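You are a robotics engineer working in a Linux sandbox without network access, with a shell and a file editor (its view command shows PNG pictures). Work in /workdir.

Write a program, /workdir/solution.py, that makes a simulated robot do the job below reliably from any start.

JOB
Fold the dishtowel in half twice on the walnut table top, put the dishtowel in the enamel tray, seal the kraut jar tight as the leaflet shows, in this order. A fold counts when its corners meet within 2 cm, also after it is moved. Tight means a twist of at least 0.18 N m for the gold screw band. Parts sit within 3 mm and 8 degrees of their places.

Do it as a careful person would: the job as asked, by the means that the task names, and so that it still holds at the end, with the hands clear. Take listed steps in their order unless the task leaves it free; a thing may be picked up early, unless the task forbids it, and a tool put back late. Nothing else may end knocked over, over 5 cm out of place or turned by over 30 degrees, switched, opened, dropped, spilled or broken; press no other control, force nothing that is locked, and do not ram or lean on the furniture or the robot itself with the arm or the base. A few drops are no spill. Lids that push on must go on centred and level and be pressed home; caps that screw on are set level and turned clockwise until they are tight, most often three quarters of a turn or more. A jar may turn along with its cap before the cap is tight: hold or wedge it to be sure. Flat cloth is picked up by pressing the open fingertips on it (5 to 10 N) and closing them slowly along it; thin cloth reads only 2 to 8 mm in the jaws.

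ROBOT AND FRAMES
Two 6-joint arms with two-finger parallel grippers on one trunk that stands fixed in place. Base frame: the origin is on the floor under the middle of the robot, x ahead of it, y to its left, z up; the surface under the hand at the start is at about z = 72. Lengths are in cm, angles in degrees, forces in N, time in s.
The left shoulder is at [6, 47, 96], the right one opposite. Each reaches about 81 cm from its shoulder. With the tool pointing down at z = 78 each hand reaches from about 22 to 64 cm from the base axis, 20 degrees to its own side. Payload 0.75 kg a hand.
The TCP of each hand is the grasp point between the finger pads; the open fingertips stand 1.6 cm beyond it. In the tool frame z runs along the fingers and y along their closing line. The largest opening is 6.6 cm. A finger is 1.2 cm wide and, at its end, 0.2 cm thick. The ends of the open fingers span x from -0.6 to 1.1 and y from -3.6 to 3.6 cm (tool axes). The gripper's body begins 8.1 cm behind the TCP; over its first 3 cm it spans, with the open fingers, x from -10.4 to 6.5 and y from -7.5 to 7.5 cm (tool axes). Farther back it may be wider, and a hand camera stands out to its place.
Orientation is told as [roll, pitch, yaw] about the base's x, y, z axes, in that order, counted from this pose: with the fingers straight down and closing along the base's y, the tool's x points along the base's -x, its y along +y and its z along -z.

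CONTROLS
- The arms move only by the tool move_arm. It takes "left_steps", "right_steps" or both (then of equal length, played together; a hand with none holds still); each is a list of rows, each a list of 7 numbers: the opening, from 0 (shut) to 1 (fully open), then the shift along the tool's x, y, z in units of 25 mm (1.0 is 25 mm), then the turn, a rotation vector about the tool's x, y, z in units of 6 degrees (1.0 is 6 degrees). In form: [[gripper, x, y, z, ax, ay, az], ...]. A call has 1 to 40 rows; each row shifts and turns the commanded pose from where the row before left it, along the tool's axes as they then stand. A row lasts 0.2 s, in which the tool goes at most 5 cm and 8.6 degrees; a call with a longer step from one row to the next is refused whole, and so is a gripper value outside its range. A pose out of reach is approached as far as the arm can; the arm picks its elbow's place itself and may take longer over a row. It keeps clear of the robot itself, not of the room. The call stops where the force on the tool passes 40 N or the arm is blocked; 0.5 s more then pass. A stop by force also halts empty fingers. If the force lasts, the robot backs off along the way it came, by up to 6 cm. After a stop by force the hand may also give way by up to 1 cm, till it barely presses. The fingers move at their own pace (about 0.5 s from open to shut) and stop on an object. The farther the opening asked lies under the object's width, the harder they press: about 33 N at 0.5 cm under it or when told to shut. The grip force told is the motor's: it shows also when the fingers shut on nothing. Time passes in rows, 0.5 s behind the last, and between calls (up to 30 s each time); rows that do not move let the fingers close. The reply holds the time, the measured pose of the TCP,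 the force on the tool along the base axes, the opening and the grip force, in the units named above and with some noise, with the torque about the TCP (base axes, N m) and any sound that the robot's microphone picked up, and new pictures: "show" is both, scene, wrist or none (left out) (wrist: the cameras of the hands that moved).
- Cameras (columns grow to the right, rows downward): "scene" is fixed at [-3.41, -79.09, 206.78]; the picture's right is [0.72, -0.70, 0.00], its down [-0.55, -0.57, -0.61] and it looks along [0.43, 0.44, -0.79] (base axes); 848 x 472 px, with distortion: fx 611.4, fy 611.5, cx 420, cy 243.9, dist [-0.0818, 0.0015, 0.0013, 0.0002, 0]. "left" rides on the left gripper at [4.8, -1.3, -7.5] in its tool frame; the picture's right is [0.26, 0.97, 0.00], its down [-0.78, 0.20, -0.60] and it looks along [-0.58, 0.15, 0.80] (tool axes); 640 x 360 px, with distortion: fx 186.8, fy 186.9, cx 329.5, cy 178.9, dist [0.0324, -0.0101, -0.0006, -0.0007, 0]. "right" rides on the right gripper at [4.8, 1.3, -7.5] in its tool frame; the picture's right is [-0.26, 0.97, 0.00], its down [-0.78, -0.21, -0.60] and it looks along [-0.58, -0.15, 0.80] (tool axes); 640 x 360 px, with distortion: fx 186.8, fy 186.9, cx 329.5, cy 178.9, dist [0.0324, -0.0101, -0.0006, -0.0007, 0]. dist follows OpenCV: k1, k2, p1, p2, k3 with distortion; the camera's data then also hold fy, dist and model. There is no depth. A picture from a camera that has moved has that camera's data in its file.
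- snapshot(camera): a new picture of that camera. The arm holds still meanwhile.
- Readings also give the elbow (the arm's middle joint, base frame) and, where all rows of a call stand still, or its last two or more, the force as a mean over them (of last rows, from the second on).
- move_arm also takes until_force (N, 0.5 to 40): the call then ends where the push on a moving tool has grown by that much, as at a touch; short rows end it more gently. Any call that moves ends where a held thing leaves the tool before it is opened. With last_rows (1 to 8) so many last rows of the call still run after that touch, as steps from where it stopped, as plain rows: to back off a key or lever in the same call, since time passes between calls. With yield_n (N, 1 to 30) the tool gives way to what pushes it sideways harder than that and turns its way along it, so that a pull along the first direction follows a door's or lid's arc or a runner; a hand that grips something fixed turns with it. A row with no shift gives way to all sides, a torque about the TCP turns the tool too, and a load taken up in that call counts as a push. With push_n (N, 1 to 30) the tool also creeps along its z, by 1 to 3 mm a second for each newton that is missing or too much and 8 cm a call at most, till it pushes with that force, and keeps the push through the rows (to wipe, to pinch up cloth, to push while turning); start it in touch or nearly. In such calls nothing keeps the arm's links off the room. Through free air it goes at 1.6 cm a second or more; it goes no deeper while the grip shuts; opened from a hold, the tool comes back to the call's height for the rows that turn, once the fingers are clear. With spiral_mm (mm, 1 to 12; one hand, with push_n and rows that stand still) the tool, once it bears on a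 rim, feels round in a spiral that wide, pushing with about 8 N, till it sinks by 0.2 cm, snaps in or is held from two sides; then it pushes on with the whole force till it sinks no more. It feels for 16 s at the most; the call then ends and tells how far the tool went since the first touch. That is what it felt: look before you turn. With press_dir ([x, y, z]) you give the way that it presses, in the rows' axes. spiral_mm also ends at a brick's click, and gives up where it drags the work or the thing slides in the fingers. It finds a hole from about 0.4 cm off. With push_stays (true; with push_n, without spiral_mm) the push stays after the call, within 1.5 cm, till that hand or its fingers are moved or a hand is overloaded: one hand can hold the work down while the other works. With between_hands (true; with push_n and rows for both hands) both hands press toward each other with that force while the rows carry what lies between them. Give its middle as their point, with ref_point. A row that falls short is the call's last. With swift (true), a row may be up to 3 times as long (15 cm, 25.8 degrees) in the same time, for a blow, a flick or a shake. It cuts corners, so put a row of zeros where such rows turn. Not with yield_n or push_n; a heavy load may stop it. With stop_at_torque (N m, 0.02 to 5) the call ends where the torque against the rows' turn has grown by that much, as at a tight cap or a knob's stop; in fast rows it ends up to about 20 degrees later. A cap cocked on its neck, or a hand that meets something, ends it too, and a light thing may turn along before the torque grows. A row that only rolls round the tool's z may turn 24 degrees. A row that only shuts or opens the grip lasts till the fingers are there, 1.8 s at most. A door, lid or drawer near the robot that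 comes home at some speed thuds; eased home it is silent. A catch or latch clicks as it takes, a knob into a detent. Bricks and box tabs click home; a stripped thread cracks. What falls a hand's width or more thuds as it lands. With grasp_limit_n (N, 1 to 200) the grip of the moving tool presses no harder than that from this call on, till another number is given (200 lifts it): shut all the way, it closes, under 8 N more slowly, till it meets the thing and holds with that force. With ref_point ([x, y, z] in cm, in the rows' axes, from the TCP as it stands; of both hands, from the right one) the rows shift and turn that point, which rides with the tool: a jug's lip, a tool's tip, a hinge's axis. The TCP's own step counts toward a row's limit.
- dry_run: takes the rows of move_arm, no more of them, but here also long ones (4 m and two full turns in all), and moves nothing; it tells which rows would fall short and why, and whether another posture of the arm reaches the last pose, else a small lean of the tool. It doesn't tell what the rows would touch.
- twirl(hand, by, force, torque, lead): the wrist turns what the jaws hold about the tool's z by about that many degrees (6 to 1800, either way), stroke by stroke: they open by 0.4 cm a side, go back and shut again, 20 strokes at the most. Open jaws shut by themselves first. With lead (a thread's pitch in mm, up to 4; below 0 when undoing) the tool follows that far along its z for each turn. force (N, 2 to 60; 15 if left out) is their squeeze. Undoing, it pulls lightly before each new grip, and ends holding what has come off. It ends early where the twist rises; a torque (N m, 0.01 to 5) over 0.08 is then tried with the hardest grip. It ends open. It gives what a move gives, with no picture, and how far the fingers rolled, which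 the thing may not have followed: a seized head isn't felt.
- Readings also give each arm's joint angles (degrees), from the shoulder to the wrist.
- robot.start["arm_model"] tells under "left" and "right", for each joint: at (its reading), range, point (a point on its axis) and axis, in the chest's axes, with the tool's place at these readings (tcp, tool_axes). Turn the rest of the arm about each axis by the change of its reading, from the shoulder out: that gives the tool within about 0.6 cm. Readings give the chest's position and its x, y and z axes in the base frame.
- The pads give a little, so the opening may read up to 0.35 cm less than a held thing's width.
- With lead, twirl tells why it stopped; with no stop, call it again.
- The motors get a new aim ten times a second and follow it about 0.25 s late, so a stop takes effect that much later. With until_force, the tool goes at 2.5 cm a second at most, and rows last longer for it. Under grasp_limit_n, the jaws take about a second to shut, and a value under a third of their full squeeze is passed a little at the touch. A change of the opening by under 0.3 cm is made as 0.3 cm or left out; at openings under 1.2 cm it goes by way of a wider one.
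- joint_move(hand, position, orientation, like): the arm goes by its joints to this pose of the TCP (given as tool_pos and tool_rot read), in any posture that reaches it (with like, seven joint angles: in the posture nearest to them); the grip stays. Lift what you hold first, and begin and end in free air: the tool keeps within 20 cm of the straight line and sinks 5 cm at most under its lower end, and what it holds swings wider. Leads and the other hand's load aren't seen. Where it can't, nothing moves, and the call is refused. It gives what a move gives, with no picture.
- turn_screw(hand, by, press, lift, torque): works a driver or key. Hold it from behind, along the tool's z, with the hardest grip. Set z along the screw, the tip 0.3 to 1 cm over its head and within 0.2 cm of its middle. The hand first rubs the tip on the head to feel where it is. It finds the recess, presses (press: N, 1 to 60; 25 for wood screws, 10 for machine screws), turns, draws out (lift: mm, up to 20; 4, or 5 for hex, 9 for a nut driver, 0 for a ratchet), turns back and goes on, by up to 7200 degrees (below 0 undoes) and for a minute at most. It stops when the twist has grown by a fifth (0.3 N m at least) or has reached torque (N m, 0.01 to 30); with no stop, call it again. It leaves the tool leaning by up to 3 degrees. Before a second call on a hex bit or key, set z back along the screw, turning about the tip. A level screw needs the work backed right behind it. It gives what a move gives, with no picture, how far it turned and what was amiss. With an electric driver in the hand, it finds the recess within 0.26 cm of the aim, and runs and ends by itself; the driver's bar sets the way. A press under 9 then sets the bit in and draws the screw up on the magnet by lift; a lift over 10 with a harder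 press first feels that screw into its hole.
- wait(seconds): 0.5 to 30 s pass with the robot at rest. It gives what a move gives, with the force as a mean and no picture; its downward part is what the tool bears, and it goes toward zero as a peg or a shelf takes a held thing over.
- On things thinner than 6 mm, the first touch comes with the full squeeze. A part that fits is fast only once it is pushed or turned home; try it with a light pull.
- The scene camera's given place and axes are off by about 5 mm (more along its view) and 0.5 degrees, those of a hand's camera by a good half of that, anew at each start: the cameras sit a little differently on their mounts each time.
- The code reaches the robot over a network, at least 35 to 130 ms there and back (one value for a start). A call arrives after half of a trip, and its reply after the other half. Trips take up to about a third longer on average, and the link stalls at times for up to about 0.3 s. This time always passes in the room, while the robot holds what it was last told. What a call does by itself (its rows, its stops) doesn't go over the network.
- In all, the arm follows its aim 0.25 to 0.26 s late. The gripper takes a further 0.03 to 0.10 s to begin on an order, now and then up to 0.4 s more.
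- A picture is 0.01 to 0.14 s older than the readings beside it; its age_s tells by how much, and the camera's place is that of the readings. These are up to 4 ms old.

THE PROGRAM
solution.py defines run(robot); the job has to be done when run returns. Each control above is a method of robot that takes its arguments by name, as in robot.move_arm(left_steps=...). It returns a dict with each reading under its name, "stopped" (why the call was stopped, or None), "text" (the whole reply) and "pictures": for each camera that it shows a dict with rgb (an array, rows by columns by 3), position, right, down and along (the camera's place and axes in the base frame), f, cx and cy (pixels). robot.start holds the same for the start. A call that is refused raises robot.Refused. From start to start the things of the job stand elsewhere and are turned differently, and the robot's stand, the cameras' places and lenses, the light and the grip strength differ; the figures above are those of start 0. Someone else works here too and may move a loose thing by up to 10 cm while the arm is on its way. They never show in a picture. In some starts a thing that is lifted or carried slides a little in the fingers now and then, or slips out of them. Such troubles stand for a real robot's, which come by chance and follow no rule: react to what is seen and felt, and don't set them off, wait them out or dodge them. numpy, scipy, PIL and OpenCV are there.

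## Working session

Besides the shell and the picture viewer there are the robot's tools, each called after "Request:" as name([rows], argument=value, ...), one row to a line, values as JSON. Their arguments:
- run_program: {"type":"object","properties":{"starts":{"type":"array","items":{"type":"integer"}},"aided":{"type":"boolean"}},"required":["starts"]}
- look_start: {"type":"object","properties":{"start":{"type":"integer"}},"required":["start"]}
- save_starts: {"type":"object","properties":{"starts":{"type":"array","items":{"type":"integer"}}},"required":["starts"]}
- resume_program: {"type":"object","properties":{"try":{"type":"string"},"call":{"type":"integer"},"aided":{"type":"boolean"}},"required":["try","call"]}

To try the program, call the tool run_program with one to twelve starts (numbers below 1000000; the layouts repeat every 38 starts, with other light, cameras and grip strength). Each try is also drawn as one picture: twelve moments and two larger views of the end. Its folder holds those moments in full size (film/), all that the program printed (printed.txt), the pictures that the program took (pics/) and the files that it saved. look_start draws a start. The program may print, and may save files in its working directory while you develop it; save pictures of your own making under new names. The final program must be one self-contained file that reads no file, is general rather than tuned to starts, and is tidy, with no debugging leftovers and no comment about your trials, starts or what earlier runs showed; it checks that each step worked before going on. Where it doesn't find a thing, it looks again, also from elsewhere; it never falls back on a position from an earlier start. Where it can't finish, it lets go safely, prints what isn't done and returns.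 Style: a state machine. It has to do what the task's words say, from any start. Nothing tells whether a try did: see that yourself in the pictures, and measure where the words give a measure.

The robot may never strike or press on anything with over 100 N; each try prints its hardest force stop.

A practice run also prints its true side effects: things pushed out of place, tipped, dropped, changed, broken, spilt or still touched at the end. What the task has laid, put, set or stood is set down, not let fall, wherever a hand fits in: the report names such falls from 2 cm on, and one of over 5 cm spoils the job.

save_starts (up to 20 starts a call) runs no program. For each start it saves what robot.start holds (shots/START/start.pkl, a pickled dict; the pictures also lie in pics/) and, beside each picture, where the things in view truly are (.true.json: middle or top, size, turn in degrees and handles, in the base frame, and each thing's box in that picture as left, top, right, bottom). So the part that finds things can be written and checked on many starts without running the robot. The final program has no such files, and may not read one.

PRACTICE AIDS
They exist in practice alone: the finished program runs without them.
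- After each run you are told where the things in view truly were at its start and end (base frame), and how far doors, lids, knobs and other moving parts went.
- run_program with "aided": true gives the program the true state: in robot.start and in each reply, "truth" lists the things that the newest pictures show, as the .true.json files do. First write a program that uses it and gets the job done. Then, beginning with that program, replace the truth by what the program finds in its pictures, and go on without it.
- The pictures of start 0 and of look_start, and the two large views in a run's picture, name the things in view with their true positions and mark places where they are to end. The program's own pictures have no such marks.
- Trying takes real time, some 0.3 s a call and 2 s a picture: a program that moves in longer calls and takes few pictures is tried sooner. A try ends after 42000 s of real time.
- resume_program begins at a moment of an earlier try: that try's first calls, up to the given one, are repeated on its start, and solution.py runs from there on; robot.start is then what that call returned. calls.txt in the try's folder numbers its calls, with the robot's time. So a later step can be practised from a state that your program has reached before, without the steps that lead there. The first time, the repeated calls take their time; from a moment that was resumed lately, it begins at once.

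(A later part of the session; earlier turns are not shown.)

Request:
run_program(starts=[3,4,5,14,6,8,10,13], aided=true)

```text
start 3: the program ran to its end; ended at 15 s after 7 calls; force stops 0; side effects: kraut towel is still touched; picture: runs/013_start3/film.png
truly, at the start (base frame, cm): dishtowel middle [45.9, -0.1, 72.1], its own corners [[30.7, 20.8, 72.1], [30.7, -19.4, 72.1], [60.5, -20.4, 72.1], [60.4, 19.9, 72.1]], 100% lying open; walnut table top top [59.0, 2.0, 72.0], turned -90.0 degrees; enamel tray top [50.7, -34.0, 72.4], turned -96.0 degrees; kraut jar middle [51.0, 30.5, 77.7], turned 166.0 degrees; stoneware pickle weight middle [61.9, 26.5, 73.0], turned 3.0 degrees; orange jar gasket middle [57.7, 45.5, 74.4], turned -96.0 degrees; white airlock lid middle [37.8, 30.6, 73.0], turned 128.0 degrees; black rubber bung middle [65.6, 43.7, 72.9], turned 84.0 degrees; clear airlock chamber middle [51.9, 51.9, 74.5], turned 129.0 degrees; green airlock bell middle [69.7, 31.0, 73.5], turned -70.0 degrees; gold screw band middle [33.9, 46.8, 72.9], turned -153.0 degrees; red airlock cap middle [29.0, 31.0, 72.8], turned -39.0 degrees; airlock parts board middle [51.7, 46.2, 73.5], turned -96.0 degrees; enamel tray middle [50.7, -34.0, 73.2], turned -96.0 degrees
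truly, at the end (base frame, cm): dishtowel middle [46.1, 1.2, 72.4], its own corners [[33.6, 22.5, 72.1], [31.1, -17.7, 72.1], [60.5, -18.5, 72.1], [57.6, 21.6, 72.1]], 95% lying open; walnut table top top [59.0, 2.0, 72.0], turned -90.0 degrees; kraut jar middle [51.0, 30.5, 77.7], turned 166.0 degrees; stoneware pickle weight middle [61.9, 26.5, 73.0], turned 3.0 degrees; orange jar gasket middle [57.7, 45.5, 74.4], turned -96.0 degrees; white airlock lid middle [37.8, 30.6, 73.0], turned 128.0 degrees; black rubber bung middle [65.6, 43.7, 72.9], turned 84.0 degrees; clear airlock chamber middle [51.9, 51.9, 74.5], turned 129.0 degrees; green airlock bell middle [69.7, 31.0, 73.5], turned -70.0 degrees; gold screw band middle [33.9, 46.8, 72.9], turned -153.0 degrees; red airlock cap middle [29.0, 31.0, 72.8], turned -39.0 degrees; enamel tray middle [50.7, -34.0, 73.2], turned -96.0 degrees; airlock parts board middle [51.7, 46.2, 73.5], turned -96.0 degrees; kraut jar leaflet middle [77.6, 4.2, 85.3], turned -92.0 degrees

start 4: the program ran to its end; ended at 22 s after 10 calls; force stops 0; side effects: none; picture: runs/013_start4/film.png
truly, at the start (base frame, cm): dishtowel middle [45.9, -0.1, 72.1], its own corners [[30.7, 20.8, 72.1], [30.7, -19.4, 72.1], [60.5, -20.4, 72.1], [60.4, 19.9, 72.1]], 100% lying open; walnut table top top [59.0, 2.0, 72.0], turned -90.0 degrees; enamel tray top [53.2, -38.2, 72.4], turned -89.0 degrees; kraut jar middle [56.6, 25.5, 77.7], turned -81.0 degrees; stoneware pickle weight middle [52.5, 33.8, 73.0], turned -3.0 degrees; orange jar gasket middle [54.8, 43.5, 74.4], turned -103.0 degrees; white airlock lid middle [45.5, 31.3, 73.0], turned -146.0 degrees; black rubber bung middle [62.1, 48.4,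 72.9], turned -80.0 degrees; clear airlock chamber middle [25.9, 31.7, 74.5], turned 35.0 degrees; green airlock bell middle [66.7, 26.1, 73.5], turned 24.0 degrees; gold screw band middle [35.3, 25.6, 72.9], turned -27.0 degrees; red airlock cap middle [34.6, 40.8, 72.8], turned 49.0 degrees; airlock parts board middle [49.0, 44.8, 73.5], turned -103.0 degrees
truly, at the end (base frame, cm): dishtowel middle [39.4, -0.3, 72.2], its own corners [[46.1, 20.7, 72.1], [45.9, -19.4, 72.1], [46.1, -20.7, 72.2], [46.1, 19.5, 72.3]], 53% lying open; walnut table top top [59.0, 2.0, 72.0], turned -90.0 degrees; enamel tray top [53.2, -38.2, 72.4], turned -89.0 degrees; kraut jar middle [56.6, 25.5, 77.7], turned -81.0 degrees; stoneware pickle weight middle [52.5, 33.8, 73.0], turned -3.0 degrees; orange jar gasket middle [54.8, 43.5, 74.4], turned -103.0 degrees; white airlock lid middle [45.5, 31.3, 73.0], turned -146.0 degrees; black rubber bung middle [62.1, 48.4, 72.9], turned -80.0 degrees; clear airlock chamber middle [25.9, 31.7, 74.5], turned 35.0 degrees; green airlock bell middle [66.7, 26.1, 73.5], turned 24.0 degrees; gold screw band middle [35.3, 25.6, 72.9], turned -27.0 degrees; red airlock cap middle [34.6, 40.8, 72.8], turned 49.0 degrees; enamel tray middle [53.2, -38.2, 73.2], turned -89.0 degrees; airlock parts board middle [49.0, 44.8, 73.5], turned -103.0 degrees

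start 5: the program ran to its end; ended at 13 s after 7 calls; force stops 0; side effects: none; picture: runs/013_start5/film.png
truly, at the start (base frame, cm): dishtowel middle [44.2, -0.2, 72.1], its own corners [[28.0, 20.0, 72.1], [29.8, -20.1, 72.1], [59.5, -19.8, 72.1], [57.7, 20.4, 72.1]], 100% lying open; walnut table top top [59.0, 2.0, 72.0], turned -90.0 degrees; kraut jar middle [52.9, 33.0, 77.7], turned -90.0 degrees; stoneware pickle weight middle [45.3, 54.7, 73.0], turned -55.0 degrees; orange jar gasket middle [56.5, 43.0, 74.4], turned -90.0 degrees; white airlock lid middle [66.5, 47.4, 73.0], turned -114.0 degrees; black rubber bung middle [51.9, 49.0, 72.9], turned -23.0 degrees; clear airlock chamber middle [37.5, 26.7, 74.5], turned 41.0 degrees; green airlock bell middle [72.1, 30.7, 73.5], turned 37.0 degrees; gold screw band middle [28.6, 36.0, 72.9], turned 167.0 degrees; red airlock cap middle [40.9, 24.5, 72.8], turned 122.0 degrees; airlock parts board middle [50.5, 43.0, 73.5], turned -90.0 degrees; kraut jar leaflet middle [75.6, -0.2, 85.3], turned -83.0 degrees
truly, at the end (base frame, cm): dishtowel middle [44.3, 0.2, 72.2], its own corners [[31.5, 21.4, 72.1], [29.6, -18.7, 72.1], [58.9, -19.8, 72.1], [56.5, 20.4, 72.1]], 97% lying open; kraut jar middle [52.9, 33.0, 77.7], turned -90.0 degrees; stoneware pickle weight middle [45.3, 54.7, 73.0], turned -55.0 degrees; orange jar gasket middle [56.5, 43.0, 74.4], turned -90.0 degrees; white airlock lid middle [66.5, 47.4, 73.0], turned -114.0 degrees; black rubber bung middle [51.9, 49.0, 72.9], turned -23.0 degrees; clear airlock chamber middle [37.5, 26.7, 74.5], turned 41.0 degrees; green airlock bell middle [72.1, 30.7, 73.5], turned 37.0 degrees; gold screw band middle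 [28.6, 36.0, 72.9], turned 167.0 degrees; red airlock cap middle [40.9, 24.5, 72.8], turned 122.0 degrees; enamel tray middle [56.0, -38.0, 73.2], turned -95.0 degrees; airlock parts board middle [50.5, 43.0, 73.5], turned -90.0 degrees; kraut jar leaflet middle [75.6, -0.2, 85.3], turned -83.0 degrees

start 14: the program ran to its end; ended at 22 s after 11 calls; force stops 0; side effects: none; picture: runs/013_start14/film.png
truly, at the start (base frame, cm): dishtowel middle [47.4, -1.5, 72.1], its own corners [[32.1, 19.4, 72.1], [32.1, -20.8, 72.1], [61.8, -21.8, 72.1], [61.8, 18.4, 72.1]], 100% lying open; walnut table top top [59.0, 2.0, 72.0], turned -90.0 degrees; enamel tray top [54.0, -38.2, 72.4], turned -117.0 degrees; kraut jar middle [50.1, 29.1, 77.7], turned -71.0 degrees; stoneware pickle weight middle [67.7, 33.8, 73.0], turned -110.0 degrees; orange jar gasket middle [56.5, 43.0, 74.4], turned -90.0 degrees; white airlock lid middle [60.8, 32.5, 73.0], turned 98.0 degrees; black rubber bung middle [62.9, 40.4, 72.9], turned -159.0 degrees; clear airlock chamber middle [26.3, 29.6, 74.5], turned 118.0 degrees; green airlock bell middle [36.7, 33.7, 73.5], turned 156.0 degrees; gold screw band middle [55.5, 55.7, 72.9], turned -122.0 degrees; red airlock cap middle [37.7, 24.5, 72.8], turned -49.0 degrees; airlock parts board middle [50.5, 43.0, 73.5], turned -90.0 degrees
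truly, at the end (base frame, cm): dishtowel middle [40.4, -1.3, 72.3], its own corners [[43.0, 19.9, 72.1], [48.0, -19.9, 72.1], [48.1, -21.3, 72.2], [47.1, 18.8, 72.1]], 53% lying open; walnut table top top [59.0, 2.0, 72.0], turned -90.0 degrees; enamel tray top [54.0, -38.2, 72.4], turned -117.0 degrees; kraut jar middle [50.1, 29.1, 77.7], turned -71.0 degrees; stoneware pickle weight middle [67.7, 33.8, 73.0], turned -110.0 degrees; orange jar gasket middle [56.5, 43.0, 74.4], turned -90.0 degrees; white airlock lid middle [60.8, 32.5, 73.0], turned 98.0 degrees; black rubber bung middle [62.9, 40.4, 72.9], turned -159.0 degrees; clear airlock chamber middle [26.3, 29.6, 74.5], turned 118.0 degrees; green airlock bell middle [36.7, 33.7, 73.5], turned 156.0 degrees; gold screw band middle [55.5, 55.7, 72.9], turned -122.0 degrees; red airlock cap middle [37.7, 24.5, 72.8], turned -49.0 degrees; enamel tray middle [54.0, -38.2, 73.2], turned -117.0 degrees; airlock parts board middle [50.5, 43.0, 73.5], turned -90.0 degrees

start 6: the program ran to its end; ended at 79 s after 22 calls; force stops 4, the hardest at 56 N; side effects: none; picture: runs/013_start6/film.png
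truly, at the start (base frame, cm): dishtowel middle [46.9, -5.9, 72.1], its own corners [[30.7, 14.3, 72.1], [32.5, -25.8, 72.1], [62.2, -25.6, 72.1], [60.4, 14.6, 72.1]], 100% lying open; walnut table top top [59.0, -3.0, 72.0], turned -90.0 degrees; enamel tray top [43.9, -43.5, 72.4], turned -79.0 degrees; kraut jar middle [60.3, 21.4, 77.7], turned -77.0 degrees; stoneware pickle weight middle [38.5, 21.3, 73.0], turned -180.0 degrees; orange jar gasket middle [56.0, 38.3, 74.4], turned -87.0 degrees; white airlock lid middle [49.0, 20.5, 73.0], turned -34.0 degrees; black rubber bung middle [44.9, 28.9, 72.9], turned 150.0 degrees; clear airlock chamber middle [33.4, 28.0, 74.5], turned -162.0 degrees; green airlock bell middle [51.1, 46.0, 73.5], turned 124.0 degrees; gold screw band middle [31.7, 35.8, 72.9], turned 151.0 degrees; red airlock cap middle [64.4, 34.2, 72.8], turned 137.0 degrees; airlock parts board middle [50.0, 38.0, 73.5], turned -87.0 degrees
truly, at the end (base frame, cm): dishtowel middle [46.9, -5.9, 72.1], its own corners [[30.7, 14.3, 72.1], [32.5, -25.8, 72.1], [62.2, -25.6, 72.1], [60.4, 14.6, 72.1]], 100% lying open; walnut table top top [59.0, -3.0, 72.0], turned -90.0 degrees; enamel tray top [43.9, -43.5, 72.4], turned -79.0 degrees; kraut jar middle [60.3, 21.4, 77.7], turned -77.0 degrees; stoneware pickle weight middle [38.5, 21.3, 73.0], turned -180.0 degrees; orange jar gasket middle [56.0, 38.3, 74.4], turned -87.0 degrees; white airlock lid middle [49.0, 20.5, 73.0], turned -34.0 degrees; black rubber bung middle [44.9, 28.9, 72.9], turned 150.0 degrees; clear airlock chamber middle [33.4, 28.0, 74.5], turned -162.0 degrees; green airlock bell middle [51.1, 46.0, 73.5], turned 124.0 degrees; gold screw band middle [31.7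, 35.8, 72.9], turned 151.0 degrees; red airlock cap middle [64.4, 34.2, 72.8], turned 137.0 degrees; enamel tray middle [43.9, -43.5, 73.2], turned -79.0 degrees; airlock parts board middle [50.0, 38.0, 73.5], turned -87.0 degrees

start 8: the program ran to its end; ended at 77 s after 22 calls; force stops 4, the hardest at 51 N; side effects: none; picture: runs/013_start8/film.png
truly, at the start (base frame, cm): dishtowel middle [49.3, -11.0, 72.1], its own corners [[34.2, 10.0, 72.1], [34.0, -30.2, 72.1], [63.7, -31.4, 72.1], [63.9, 8.9, 72.1]], 100% lying open; walnut table top top [59.0, -8.0, 72.0], turned -90.0 degrees; enamel tray top [54.5, -47.2, 72.4], turned -83.0 degrees; kraut jar middle [61.6, 20.3, 77.7], turned -163.0 degrees; stoneware pickle weight middle [46.2, 12.3, 73.0], turned 179.0 degrees; orange jar gasket middle [55.8, 32.6, 74.4], turned -105.0 degrees; white airlock lid middle [42.7, 21.4, 73.0], turned 8.0 degrees; black rubber bung middle [63.4, 37.8, 72.9], turned -95.0 degrees; clear airlock chamber middle [50.7, 22.5, 74.5], turned -55.0 degrees; green airlock bell middle [37.1, 28.3, 73.5], turned 4.0 degrees; gold screw band middle [31.1, 16.8, 72.9], turned 168.0 degrees; red airlock cap middle [28.7, 33.8, 72.8], turned 116.0 degrees; airlock parts board middle [50.0, 34.1, 73.5], turned -105.0 degrees
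truly, at the end (base frame, cm): dishtowel middle [49.3, -11.0, 72.1], its own corners [[34.2, 10.0, 72.1], [34.0, -30.2, 72.1], [63.7, -31.4, 72.1], [63.9, 8.9, 72.1]], 100% lying open; walnut table top top [59.0, -8.0, 72.0], turned -90.0 degrees; enamel tray top [54.5, -47.2, 72.4], turned -83.0 degrees; kraut jar middle [61.6, 20.3, 77.7], turned -163.0 degrees; stoneware pickle weight middle [46.2, 12.3, 73.0], turned 179.0 degrees; orange jar gasket middle [55.8, 32.6, 74.4], turned -105.0 degrees; white airlock lid middle [42.7, 21.4, 73.0], turned 8.0 degrees; black rubber bung middle [63.4, 37.8, 72.9], turned -95.0 degrees; clear airlock chamber middle [50.7, 22.5, 74.5], turned -55.0 degrees; green airlock bell middle [37.1, 28.3, 73.5], turned 4.0 degrees; gold screw band middle [31.1, 16.8, 72.9], turned 168.0 degrees; red airlock cap middle [28.7, 33.8, 72.8], turned 116.0 degrees; enamel tray middle [54.5, -47.2, 73.2], turned -83.0 degrees; airlock parts board middle [50.0, 34.1, 73.5], turned -105.0 degrees

start 10: the program ran to its end; ended at 74 s after 22 calls; force stops 0; side effects: none; picture: runs/013_start10/film.png
truly, at the start (base frame, cm): dishtowel middle [45.9, -10.1, 72.1], its own corners [[30.7, 10.8, 72.1], [30.7, -29.4, 72.1], [60.5, -30.4, 72.1], [60.4, 9.9, 72.1]], 100% lying open; walnut table top top [59.0, -8.0, 72.0], turned -90.0 degrees; enamel tray top [50.4, -49.0, 72.4], turned -66.0 degrees; kraut jar middle [44.1, 16.7, 77.7], turned -30.0 degrees; stoneware pickle weight middle [53.8, 22.5, 73.0], turned 139.0 degrees; orange jar gasket middle [59.9, 33.3, 74.4], turned -89.0 degrees; white airlock lid middle [26.7, 32.0, 73.0], turned 91.0 degrees; black rubber bung middle [58.6, 40.2, 72.9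], turned 90.0 degrees; clear airlock chamber middle [39.6, 26.2, 74.5], turned -128.0 degrees; green airlock bell middle [62.0, 44.8, 73.5], turned 84.0 degrees; gold screw band middle [31.3, 17.8, 72.9], turned 173.0 degrees; red airlock cap middle [35.8, 36.4, 72.8], turned -174.0 degrees; airlock parts board middle [53.9, 33.2, 73.5], turned -89.0 degrees
truly, at the end (base frame, cm): dishtowel middle [45.9, -10.1, 72.1], its own corners [[30.7, 10.8, 72.1], [30.7, -29.4, 72.1], [60.5, -30.4, 72.1], [60.4, 9.9, 72.1]], 100% lying open; walnut table top top [59.0, -8.0, 72.0], turned -90.0 degrees; kraut jar middle [44.1, 16.7, 77.7], turned -30.0 degrees; stoneware pickle weight middle [53.8, 22.5, 73.0], turned 139.0 degrees; orange jar gasket middle [59.9, 33.3, 74.4], turned -89.0 degrees; white airlock lid middle [26.7, 32.0, 73.0], turned 91.0 degrees; black rubber bung middle [58.6, 40.2, 72.9], turned 90.0 degrees; clear airlock chamber middle [39.6, 26.2, 74.5], turned -128.0 degrees; green airlock bell middle [62.0, 44.8, 73.5], turned 84.0 degrees; gold screw band middle [31.3, 17.8, 72.9], turned 173.0 degrees; red airlock cap middle [35.8, 36.4, 72.8], turned -174.0 degrees; enamel tray middle [50.4, -49.0, 73.2], turned -66.0 degrees; airlock parts board middle [53.9, 33.2, 73.5], turned -89.0 degrees

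start 13: the program ran to its end; ended at 76 s after 22 calls; force stops 4, the hardest at 59 N; side effects: none; picture: runs/013_start13/film.png
truly, at the start (base frame, cm): dishtowel middle [41.0, -5.1, 72.1], its own corners [[25.7, 15.8, 72.1], [25.8, -24.4, 72.1], [55.5, -25.4, 72.1], [55.4, 14.9, 72.1]], 100% lying open; walnut table top top [54.0, -3.0, 72.0], turned -90.0 degrees; kraut jar middle [50.3, 21.0, 77.7], turned -96.0 degrees; stoneware pickle weight middle [53.9, 29.7, 73.0], turned -98.0 degrees; orange jar gasket middle [62.3, 44.4, 74.4], turned -69.0 degrees; white airlock lid middle [38.5, 21.5, 73.0], turned -90.0 degrees; black rubber bung middle [42.5, 16.4, 72.9], turned 11.0 degrees; clear airlock chamber middle [36.3, 45.3, 74.5], turned -61.0 degrees; green airlock bell middle [23.6, 38.3, 73.5], turned -63.0 degrees; gold screw band middle [28.8, 21.1, 72.9], turned -162.0 degrees; red airlock cap middle [37.4, 34.6, 72.8], turned -117.0 degrees; airlock parts board middle [56.7, 42.3, 73.5], turned -69.0 degrees
truly, at the end (base frame, cm): dishtowel middle [41.0, -5.1, 72.1], its own corners [[25.7, 15.8, 72.1], [25.8, -24.4, 72.1], [55.5, -25.4, 72.1], [55.4, 14.9, 72.1]], 100% lying open; walnut table top top [54.0, -3.0, 72.0], turned -90.0 degrees; kraut jar middle [50.3, 21.0, 77.7], turned -96.0 degrees; stoneware pickle weight middle [53.9, 29.7, 73.0], turned -98.0 degrees; orange jar gasket middle [62.3, 44.4, 74.4], turned -69.0 degrees; white airlock lid middle [38.5, 21.5, 73.0], turned -90.0 degrees; black rubber bung middle [42.5, 16.4, 72.9], turned 11.0 degrees; clear airlock chamber middle [36.3, 45.3, 74.5], turned -61.0 degrees; green airlock bell middle [23.6, 38.3, 73.5], turned -63.0 degrees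; gold screw band middle [29.3, 21.5, 72.9], turned -173.0 degrees; red airlock cap middle [37.4, 34.6, 72.8], turned -117.0 degrees; enamel tray middle [46.4, -44.2, 73.2], turned -101.0 degrees; airlock parts board middle [56.7, 42.3, 73.5], turned -69.0 degrees
```

```bash
cd /workdir; for s in 3 4 5 14 6 8 10 13; do echo == $s; grep -v -E "calibrated|press" runs/013_start$s/log.txt | sed 's/, / /g; s/  */ /g' | cut -c1-210; done
```

```text
== 3
[1 t0] start l[ 44.9 35.1 100. ] w6.59 Fz-0 r[35.2 -1.3 99. ] w6.59 Fz-0 | [[30.7 20.8 72.1] [30.7 -19.4 72.1] [60.5 -20.4 72.1] [60.4 19.9 72.1]] 72.2
[6 t13] pinch l[45.3 17.4 73.7] w0.24 Fz9 r[ 45.3 -17. 73.6] w0.0 Fz7 | [[33.0 21.5 72.1] [31.5 -18.8 72.1] [60.2 -19.2 72.1] [57.8 20.9 72.1]] 73.7
[7 t15] lift l[45.5 17.3 76.1] w0.24 Fz-8 r[ 45.8 -17.1 76.5] w0.0 Fz-6 | [[33.6 22.5 72.1] [31.1 -17.7 72.1] [60.5 -18.5 72.1] [57.6 21.6 72.1]] 76.1
== 4
[1 t0] start l[ 42. 40.2 105.8] w6.59 Fz-1 r[ 35.3 -1. 100.2] w6.59 Fz-1 | [[30.7 20.8 72.1] [30.7 -19.4 72.1] [60.5 -20.4 72.1] [60.4 19.9 72.1]] 72.2
[5 t11] STOP stopped in row 7 (left hand): the held thing left the tool; the commanded pose is now the measured one
[5 t11] pinch l[45.6 15.4 73.9] w1.06 Fz17 r[ 45.5 -14.8 73.8] w0.74 Fz17 | [[32.6 20.7 72.1] [33.1 -19.4 72.1] [58.3 -20.3 72.1] [58.1 19.8 72.1]] 73.9
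[6 t12] lift l[45.6 15.3 76.7] w0.25 Fz-7 r[ 45.6 -14.9 76.7] w0.23 Fz-8 | [[33.4 20.7 72.1] [33.8 -19.5 72.1] [57.9 -20.4 72.1] [57.3 19.9 72.1]] 76.7
[7 t14] high l[50.3 15.4 89.9] w0.25 Fz-3 r[ 50.5 -14.9 89.9] w0.23 Fz-2 | [[49.6 20.8 75.2] [50.0 -18.9 75.1] [51.5 -20.4 75.2] [50.4 19.6 75.4]] 89.9
[8 t18] laid l[33.5 15.2 74.3] w0.25 Fz4 r[ 33.4 -14.9 74.4] w0.23 Fz5 | [[46.1 20.7 72.1] [46.1 -19.3 72.1] [46.3 -20.6 72.3] [46.0 19.5 72.3]] 74.4
[10 t22] end l[33.1 15.4 88.3] w6.57 Fz-8 r[ 33.2 -14.9 88.2] w6.59 Fz-6 | [[46.1 20.7 72.1] [45.9 -19.4 72.1] [46.1 -20.7 72.2] [46.1 19.5 72.3]] 73.9
[10 t22] [40.1 41.4 1.3 1.2 38.9 40.2]
== 5
[1 t0] start l[ 33.1 31. 103.4] w6.6 Fz-0 r[34.9 -3.1 97.5] w6.6 Fz0 | [[28.0 20.0 72.1] [29.8 -20.1 72.1] [59.5 -19.8 72.1] [57.7 20.4 72.1]] 72.2
[6 t11] STOP stopped in row 4 (left hand): the held thing left the tool; the commanded pose is now the measured one
[6 t11] pinch l[43.1 17.2 74. ] w1.46 Fz17 r[ 44.6 -16.9 73.9] w1.4 Fz15 | [[30.4 20.8 72.1] [29.9 -19.5 72.1] [58.5 -19.9 72.1] [56.9 20.3 72.1]] 73.6
[7 t13] STOP stopped in row 4 (left hand): the held thing left the tool; the commanded pose is now the measured one
[7 t13] lift l[43. 17.2 76.3] w0.02 Fz0 r[ 44.5 -16.9 76.3] w0.0 Fz-0 | [[31.5 21.4 72.1] [29.6 -18.7 72.1] [58.9 -19.8 72.1] [56.5 20.4 72.1]] 75.2
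== 14
[1 t0] start l[ 42.4 39.6 107.5] w6.59 Fz-0 r[35.1 -0.3 96.9] w6.59 Fz0 | [[32.1 19.4 72.1] [32.1 -20.8 72.1] [61.8 -21.8 72.1] [61.8 18.4 72.1]] 72.2
[6 t11] STOP stopped in row 4 (right hand): the held thing left the tool; the commanded pose is now the measured one
[6 t11] pinch l[46.7 13. 73.5] w1.84 Fz10 r[ 46.9 -15.3 73.7] w2.09 Fz15 | [[33.2 19.4 72.1] [33.2 -20.8 72.1] [60.8 -21.7 72.1] [60.3 18.6 72.1]] 74.0
[7 t13] lift l[47. 12.8 76.9] w0.25 Fz-7 r[ 47. -15.3 76.6] w0.25 Fz-7 | [[35.4 19.4 72.1] [35.1 -20.8 72.1] [59.1 -21.8 72.1] [58.7 18.5 72.1]] 77.2
[8 t15] high l[51.9 12.8 90. ] w0.25 Fz-2 r[ 51.8 -15.2 89.9] w0.25 Fz-4 | [[48.0 19.1 76.8] [52.0 -20.3 75.3] [52.8 -21.3 75.2] [53.8 18.2 76.3]] 90.0
[9 t19] laid l[34.6 12.8 74.5] w0.25 Fz5 r[ 35.1 -15.3 74.3] w0.25 Fz5 | [[43.0 19.9 72.1] [48.0 -20.0 72.1] [48.2 -21.3 72.2] [47.3 18.8 72.1]] 74.9
[11 t22] end l[34.5 12.9 88.1] w6.59 Fz-7 r[ 34.1 -15.2 88. ] w6.59 Fz-8 | [[43.0 19.9 72.1] [48.0 -19.9 72.1] [48.1 -21.3 72.2] [47.1 18.8 72.1]] 75.2
[11 t22] [40.1 41.5 1.4 4.2 38.7 40.1]
== 6
[15 t32] start l[ 38.2 27.5 100. ] w6.6 Fz2 r[ 38.1 -28.6 100.2] w6.6 Fz-3 | [[30.7 14.3 72.1] [32.5 -25.8 72.1] [62.2 -25.6 72.1] [60.4 14.6 72.1]] 72.2
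[19 t73] STOP stopped in row 2 (left hand): the force on the tool passed its limit at 56 N (the readings are from after the stop); the commanded pose is now the mea
[20 t75] STOP stopped in row 5 (left hand): the force on the tool passed its limit at 40 N (the readings are from after the stop); the commanded pose is now the mea
[21 t76] STOP stopped in row 4 (left hand): the force on the tool passed its limit at 45 N (the readings are from after the stop); the commanded pose is now the mea
[21 t76] pinch l[25.7 13.5 73.8] w2.95 Fz5 r[ 35.9 -24.6 85.1] w3.0 Fz-5 | [[30.7 14.3 72.1] [32.5 -25.8 72.1] [62.2 -25.6 72.1] [60.4 14.6 72.1]] 72.2
[22 t79] STOP stopped in row 12 (left hand): the force on the tool passed its limit at 40 N (the readings are from after the stop); the commanded pose is now the me
[22 t79] lift l[26. 13. 73.7] w0.0 Fz3 r[ 35.6 -24.2 82.9] w0.0 Fz-2 | [[30.7 14.3 72.1] [32.5 -25.8 72.1] [62.2 -25.6 72.1] [60.4 14.6 72.1]] 72.2
== 8
[15 t31] start l[ 37.8 28.3 100.5] w6.6 Fz0 r[ 38.1 -27.4 100.5] w6.6 Fz4 | [[34.2 10.0 72.1] [34.0 -30.2 72.1] [63.7 -31.4 72.1] [63.9 8.9 72.1]] 72.2
[19 t72] STOP stopped in row 2 (left hand): the force on the tool passed its limit at 48 N (the readings are from after the stop); the commanded pose is now the mea
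[20 t74] STOP stopped in row 4 (left hand): the force on the tool passed its limit at 42 N (the readings are from after the stop); the commanded pose is now the mea
[21 t75] STOP stopped in row 3 (left hand): the force on the tool passed its limit at 47 N (the readings are from after the stop); the commanded pose is now the mea
[21 t75] pinch l[24.6 14.2 74.1] w3.93 Fz4 r[ 36.5 -26.7 86.2] w4.0 Fz-9 | [[34.2 10.0 72.1] [34.0 -30.2 72.1] [63.7 -31.4 72.1] [63.9 8.9 72.1]] 72.2
[22 t77] STOP stopped in row 8 (left hand): the force on the tool passed its limit at 51 N (the readings are from after the stop); the commanded pose is now the mea
[22 t77] lift l[24.9 14. 73.8] w0.0 Fz0 r[ 36.5 -26.8 84.8] w0.0 Fz-0 | [[34.2 10.0 72.1] [34.0 -30.2 72.1] [63.7 -31.4 72.1] [63.9 8.9 72.1]] 72.2
== 10
[15 t31] start l[ 37.9 27.9 100.1] w6.59 Fz-2 r[ 38. -28.4 100.1] w6.59 Fz-2 | [[30.7 10.8 72.1] [30.7 -29.4 72.1] [60.5 -30.4 72.1] [60.4 9.9 72.1]] 72.2
[21 t73] pinch l[24.2 13.6 76.3] w2.26 Fz4 r[ 32.1 -24.8 90. ] w2.22 Fz-4 | [[30.7 10.8 72.1] [30.7 -29.4 72.1] [60.5 -30.4 72.1] [60.4 9.9 72.1]] 72.2
[22 t74] lift l[24.2 13.6 76.2] w0.0 Fz3 r[ 30.4 -26.6 90.6] w0.0 Fz-2 | [[30.7 10.8 72.1] [30.7 -29.4 72.1] [60.5 -30.4 72.1] [60.4 9.9 72.1]] 72.2
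== 13
[15 t31] start l[38.1 27.8 99.9] w6.59 Fz-1 r[ 38.3 -27.6 100.1] w6.59 Fz2 | [[25.7 15.8 72.1] [25.8 -24.4 72.1] [55.5 -25.4 72.1] [55.4 14.9 72.1]] 72.2
[19 t71] STOP stopped in row 3 (left hand): the force on the tool passed its limit at 43 N (the readings are from after the stop); the commanded pose is now the mea
[20 t73] STOP stopped in row 8 (left hand): the force on the tool passed its limit at 40 N (the readings are from after the stop); the commanded pose is now the mea
[21 t74] STOP stopped in row 3 (left hand): the force on the tool passed its limit at 59 N (the readings are from after the stop); the commanded pose is now the mea
[21 t74] pinch l[26.4 17.3 73.5] w2.23 Fz8 r[ 38.1 -30.6 80.1] w2.21 Fz-8 | [[25.7 15.8 72.1] [25.8 -24.4 72.1] [55.5 -25.4 72.1] [55.4 14.9 72.1]] 72.2
[22 t76] STOP stopped in row 4 (left hand): the force on the tool passed its limit at 47 N (the readings are from after the stop); the commanded pose is now the mea
[22 t76] lift l[26.6 17. 73.6] w0.0 Fz-0 r[ 37.7 -28.9 79.2] w0.0 Fz-5 | [[25.7 15.8 72.1] [25.8 -24.4 72.1] [55.5 -25.4 72.1] [55.4 14.9 72.1]] 72.2
```

```bash
cd /workdir && ls && cat mk.sh && cat src/a_base.py
```

```text
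dev
mk.sh
ov.py
ov.txt
ov2.py
pics
runs
shots
solution.py
src
start0
v
#!/bin/sh
# usage: mk.sh DEVFILE...
cd /workdir; (cat src/[a-y]_*.py; cat dev/harness.py; for f in "$@"; do cat dev/$f.py; done) > solution.py; python -c "import solution"
"""Fold a dishtowel twice, lay it in the tray, and seal the kraut jar with its airlock lid.

Lengths are in cm and angles in degrees. A pose is a pair (position, axes as columns).
"""
import cv2
import numpy as np
from scipy import ndimage, optimize, sparse

X, Y, UP = np.eye(3)
TABLE = 72.0
FINGER = 1.6        # from the TCP to the fingertips
JAWS = 6.6          # largest opening
JOINTS = [0, 1, 3, 4, 5, 6]
POINTING_DOWN = np.diag([-1.0, 1.0, -1.0])


class Trouble(Exception):
    """A step did not work."""


# ---------------------------------------------------------------- geometry

def norm(v):
    return np.linalg.norm(v, axis=-1)


def unit(v):
    v = np.asarray(v, float)
    return v / np.maximum(norm(v), 1e-12)[..., None]


def turn(vector):
    """Rotation matrix of a rotation vector."""
    return cv2.Rodrigues(np.radians(np.asarray(vector, float)))[0]


def turn_of(matrix):
    """Rotation vector of a rotation matrix."""
    half = (matrix - matrix.T)[[2, 0, 1], [1, 2, 0]] / 2
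    cosine = (np.trace(matrix) - 1) / 2
    if cosine < -0.99:
        return np.degrees(cv2.Rodrigues(np.ascontiguousarray(matrix))[0].ravel())
    return unit(half) * np.degrees(np.arctan2(norm(half), cosine))


def angle(a, b):
    return np.degrees(np.arccos(np.clip(np.sum(unit(a) * unit(b), -1), -1, 1)))


def swing(a, b):
    """The smallest rotation that takes direction a to direction b."""
    return turn(unit(np.cross(a, b)) * angle(a, b))


def bearing(v):
    return np.degrees(np.arctan2(v[1], v[0]))


def toward(heading):
    return turn(UP * heading) @ X


def wrap(degrees, period=360):
    return (degrees + period / 2) % period - period / 2


def at_height(point, z):
    return np.array([point[0], point[1], z], float)


def tool_axes(heading, tilt=0.0, roll=0.0):
    """Fingers down with the camera behind them, then tipped forward along the heading."""
    return turn(UP * heading) @ turn(-Y * tilt) @ turn(X * roll) @ POINTING_DOWN


def cross_matrix(v):
    return np.cross(np.eye(3), v[..., None, :])


# ---------------------------------------------------------------- arms

class Arm:
    """Kinematics of one arm, with its calibration and an estimate of its joints' friction.

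    A joint moves only once its command leads it by more than its friction holds. The lead
    needed is the middle of that dead band plus or minus its half width; both are tracked.
    """

    STIFFNESS = np.array([300.0, 300, 300, 60, 60, 60])     # N cm per degree
    HALF_BAND = np.array([0.16, 0.0, 0.45, 0.18, 0.25, 0.16])
    FINE_GAIN = np.array([4.0, 22, 6, 2, 2.5, 1.5])         # lead per degree still to go

    def __init__(self, name, reading):
        self.name = name
        model = reading["arm_model"][name]
        chest = np.round(reading["chest position"], 1)
        self.home = np.array(model["at"])[JOINTS]
        self.limits = np.array(model["range"])[JOINTS]
        self.pivots = np.array(model["point"])[JOINTS] + chest
        self.hinges = unit(np.array(model["axis"])[JOINTS])
        self.tool = np.array(model["tcp"]) + chest, turn(turn_of(np.array(model["tool_axes"]).T))
        self.shoulder = self.pivots[1]
        self.wrist_length = norm(self.tool[0] - self.pivots[4])
        self.span = norm(self.pivots[2] - self.shoulder) + norm(self.pivots[4] - self.pivots[2])
        self.offsets, self.sag = np.zeros(6), np.zeros(6)
        self.band = np.zeros((6, 2))
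        self.band_doubt = np.tile(np.diag([0.5, 0.04]) ** 2, (6, 1, 1))
        self.read(reading)
        self.opening = self.width
        self.forget_command()
        camera = reading["pictures"][name]
        position, axes = self.command
        self.mount = (axes.T @ (camera["position"] - position), axes.T @ camera_axes(camera))

    def forward(self, q):
        """Tool pose and Jacobian (per degree) for joint angles q."""
        axes, shift, hinges, pivots = np.eye(3), np.zeros(3), [], []
        for hinge, pivot, change in zip(self.hinges, self.pivots, q - self.home):
            hinges.append(axes @ hinge)
            pivots.append(axes @ pivot + shift)
            step = turn(hinge * change)
            shift = shift + axes @ (pivot - step @ pivot)
            axes = axes @ step
        position, hinges = axes @ self.tool[0] + shift, np.array(hinges)
        levers = np.radians(np.cross(hinges, position - np.array(pivots)))
        return position, axes @ self.tool[1], np.vstack([levers.T, hinges.T])

    def inverse(self, position, axes, q):
        for _ in range(60):
            p, r, jacobian = self.forward(q)
            error = np.r_[position - p, turn_of(axes @ r.T)]
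            if np.abs(error).max() < 1e-3:
                break
            step = np.linalg.solve(jacobian.T @ jacobian + 1e-5 * np.eye(6), jacobian.T @ error)
            q = q + step * min(1, 15 / np.abs(step).max())
        return q

    def levers(self, q):
        """Lever of the hand's weight about each joint."""
        _, axes, jacobian = self.forward(q)
        return -np.degrees(jacobian[2]) + np.cross(jacobian[3:].T, 11 * axes[:, 2])[:, 2]

    def true_pose(self, q):
        return self.forward(q + self.offsets + self.sag * self.levers(q))[:2]

    def joints_for(self, position, axes, near=None):
        """Joint readings at which the tool truly has this pose."""
        if near is None:
            near = np.array([0.0, 15, 90, 0, 70, 0])
            near[0] = -bearing(position - self.wrist_length * axes[:, 2] - self.shoulder)
            near[5] = -turn_of(self.forward(near)[1].T @ axes)[2]
        q = self.inverse(position, axes, near + self.offsets) - self.offsets
        return q - self.sag * self.levers(q)

    def reaches(self, position, axes, spare=1.5):
        if norm(position - self.wrist_length * axes[:, 2] - self.shoulder) > self.span - spare:
            return False
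        q = self.joints_for(position, axes)
        return bool(np.all((q > self.limits[:, 0] + 4) & (q < self.limits[:, 1] - 4))
                    and norm(self.true_pose(q)[0] - position) < 0.1)

    @property
    def pose(self):
        return self.true_pose(self.q)

    def camera_pose(self, q):
        position, axes = self.true_pose(q)
        return position + axes @ self.mount[0], axes @ self.mount[1]

    def read(self, reading):
        """Take the joint angles, refined by the tool's pose, whose position has finer digits."""
        roll, pitch, yaw = reading[self.name + "_tool_rot"]
        q = np.array(reading[self.name + "_joint angles"])[JOINTS]
        position, axes, jacobian = self.forward(q)
        error = np.r_[reading[self.name + "_tool_pos"] - position, turn_of(tool_axes(yaw, -pitch, roll) @ axes.T)]
        weighted = jacobian.T * [25, 25, 25, 1, 1, 1]
        self.q = q + np.linalg.solve(weighted @ jacobian + np.eye(6), weighted @ error)
        self.width = reading[self.name + "_gripper_width"]
        self.force = np.array(reading.get(self.name + "_mean force", reading[self.name + "_wrist_force"]))
        self.torque = np.array(reading[self.name + "_wrist_torque"])

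    def forget_command(self):
        """The robot has made the measured pose its commanded one."""
        self.aim = self.q.copy()
        self.command = self.forward(self.aim)[:2]
        self.goal, self.push = self.pose, np.zeros(3)
        self.band[:, 0] = 0
        self.band_doubt[:, 0, :] = self.band_doubt[:, :, 0] = 0
        self.band_doubt[:, 0, 0] = 0.3 ** 2

    def dead_band(self, q):
        load = max(self.levers(q)[1], 10)
        middle = self.band[:, 0] + [0, 0.4 - 0.026 * load, 0.05, 0, -0.05, 0]
        half = self.band[:, 1] + self.HALF_BAND + [0, 0.026 * load, 0, 0, 0, 0]
        return middle, np.maximum(half, 0.03)

    def learn_friction(self, before):
        """Kalman update of the dead bands after a move through free air."""
        middle, half = self.dead_band(self.q)
        travel = min(norm(self.q - before), 40)
        self.band_doubt += np.diag([0.04 + 0.008 * travel, 0.001 * travel]) ** 2
        for j in np.flatnonzero(np.abs(self.stroke) > 0.25):
            row = np.array([1, np.sign(self.stroke[j])])
            surprise = self.farthest[j] - self.q[j] - row[1] * half[j] - middle[j]
            gain = self.band_doubt[j] @ row / (row @ self.band_doubt[j] @ row + 0.08 ** 2)
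            self.band[j] += gain * surprise
            self.band_doubt[j] -= np.outer(gain, row @ self.band_doubt[j])
        self.band[:, 0] += 0.5 * (np.abs(self.stroke) <= 0.25) * np.clip(self.wanted - self.q, -0.15, 0.15)

    def error(self):
        """How far the fingers are from their goal."""
        (p0, r0), (p1, r1) = self.pose, self.goal
        return norm(p1 - p0) + 2 * np.radians(norm(turn_of(r0.T @ r1)))

    def split_turn(self, pose):
        """The turn from the goal to a pose, as a swing and a spin that the wrist's range allows."""
        whole, spin = self.goal[1].T @ pose[1], 0.0
        if norm(turn_of(whole)) > 45:
            spin = self.joints_for(*self.goal)[5] - self.joints_for(*pose)[5]
        return turn_of(whole @ turn(-UP * spin)), spin

    def turn_to(self, pose):
        rest, spin = self.split_turn(pose)
        return norm(rest + UP * spin)

    def path(self, pose, count):
        """Poses on the straight way from the goal to a pose, which becomes the goal."""
        (p0, r0), (p1, r1) = self.goal, pose
        rest, spin = self.split_turn(pose)
        self.goal = np.array(p1, float), r1
        return [(p0 + (p1 - p0) * t, r0 @ turn(rest * t) @ turn(UP * spin * t))
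                for t in np.arange(1, count + 1) / count]

    def row_toward(self, aim, opening):
        """The longest allowed row toward these joint angles."""
        self.aim = aim
        position, axes, _ = self.forward(aim)
        shift = self.command[1].T @ (position - self.command[0])
        spin = turn_of(self.command[1].T @ axes)
        share = 1 / max(1, norm(shift) / 4.9, norm(spin) / 8.5)
        self.arrived = share == 1
        self.command = self.command[0] + self.command[1] @ shift * share, self.command[1] @ turn(spin * share)
        return [float(np.clip(opening / JAWS, 0, 1)), *(shift * share / 2.5).tolist(), *(spin * share / 6).tolist()]

    def rows(self, poses, openings, pushes):
        """Rows that lead each joint by its friction, and by what makes the tool push as asked."""
        rows, q = [], self.q
        self.wanted, self.stroke = self.q, np.zeros(6)
        for pose, opening, push in zip(poses, openings, pushes):
            q = self.joints_for(*pose, q)
            step = q - self.wanted
            self.stroke = np.where(step * self.stroke < -1e-4, 0, self.stroke) + step
            self.wanted = q
            middle, half = self.dead_band(q)
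            lead = middle + half * np.tanh(self.FINE_GAIN * self.stroke / half)
            lead += np.degrees(self.forward(q)[2][:3].T @ push) / self.STIFFNESS
            rows.append(self.row_toward(q + lead, opening))
        while not self.arrived:
            rows.append(self.row_toward(self.aim, self.opening))
        self.farthest = self.aim
        return rows

    def resting_row(self):
        """A row that takes the lead off the joints, which would else creep on."""
        return self.row_toward(self.wanted + self.dead_band(self.wanted)[0], self.opening)
```

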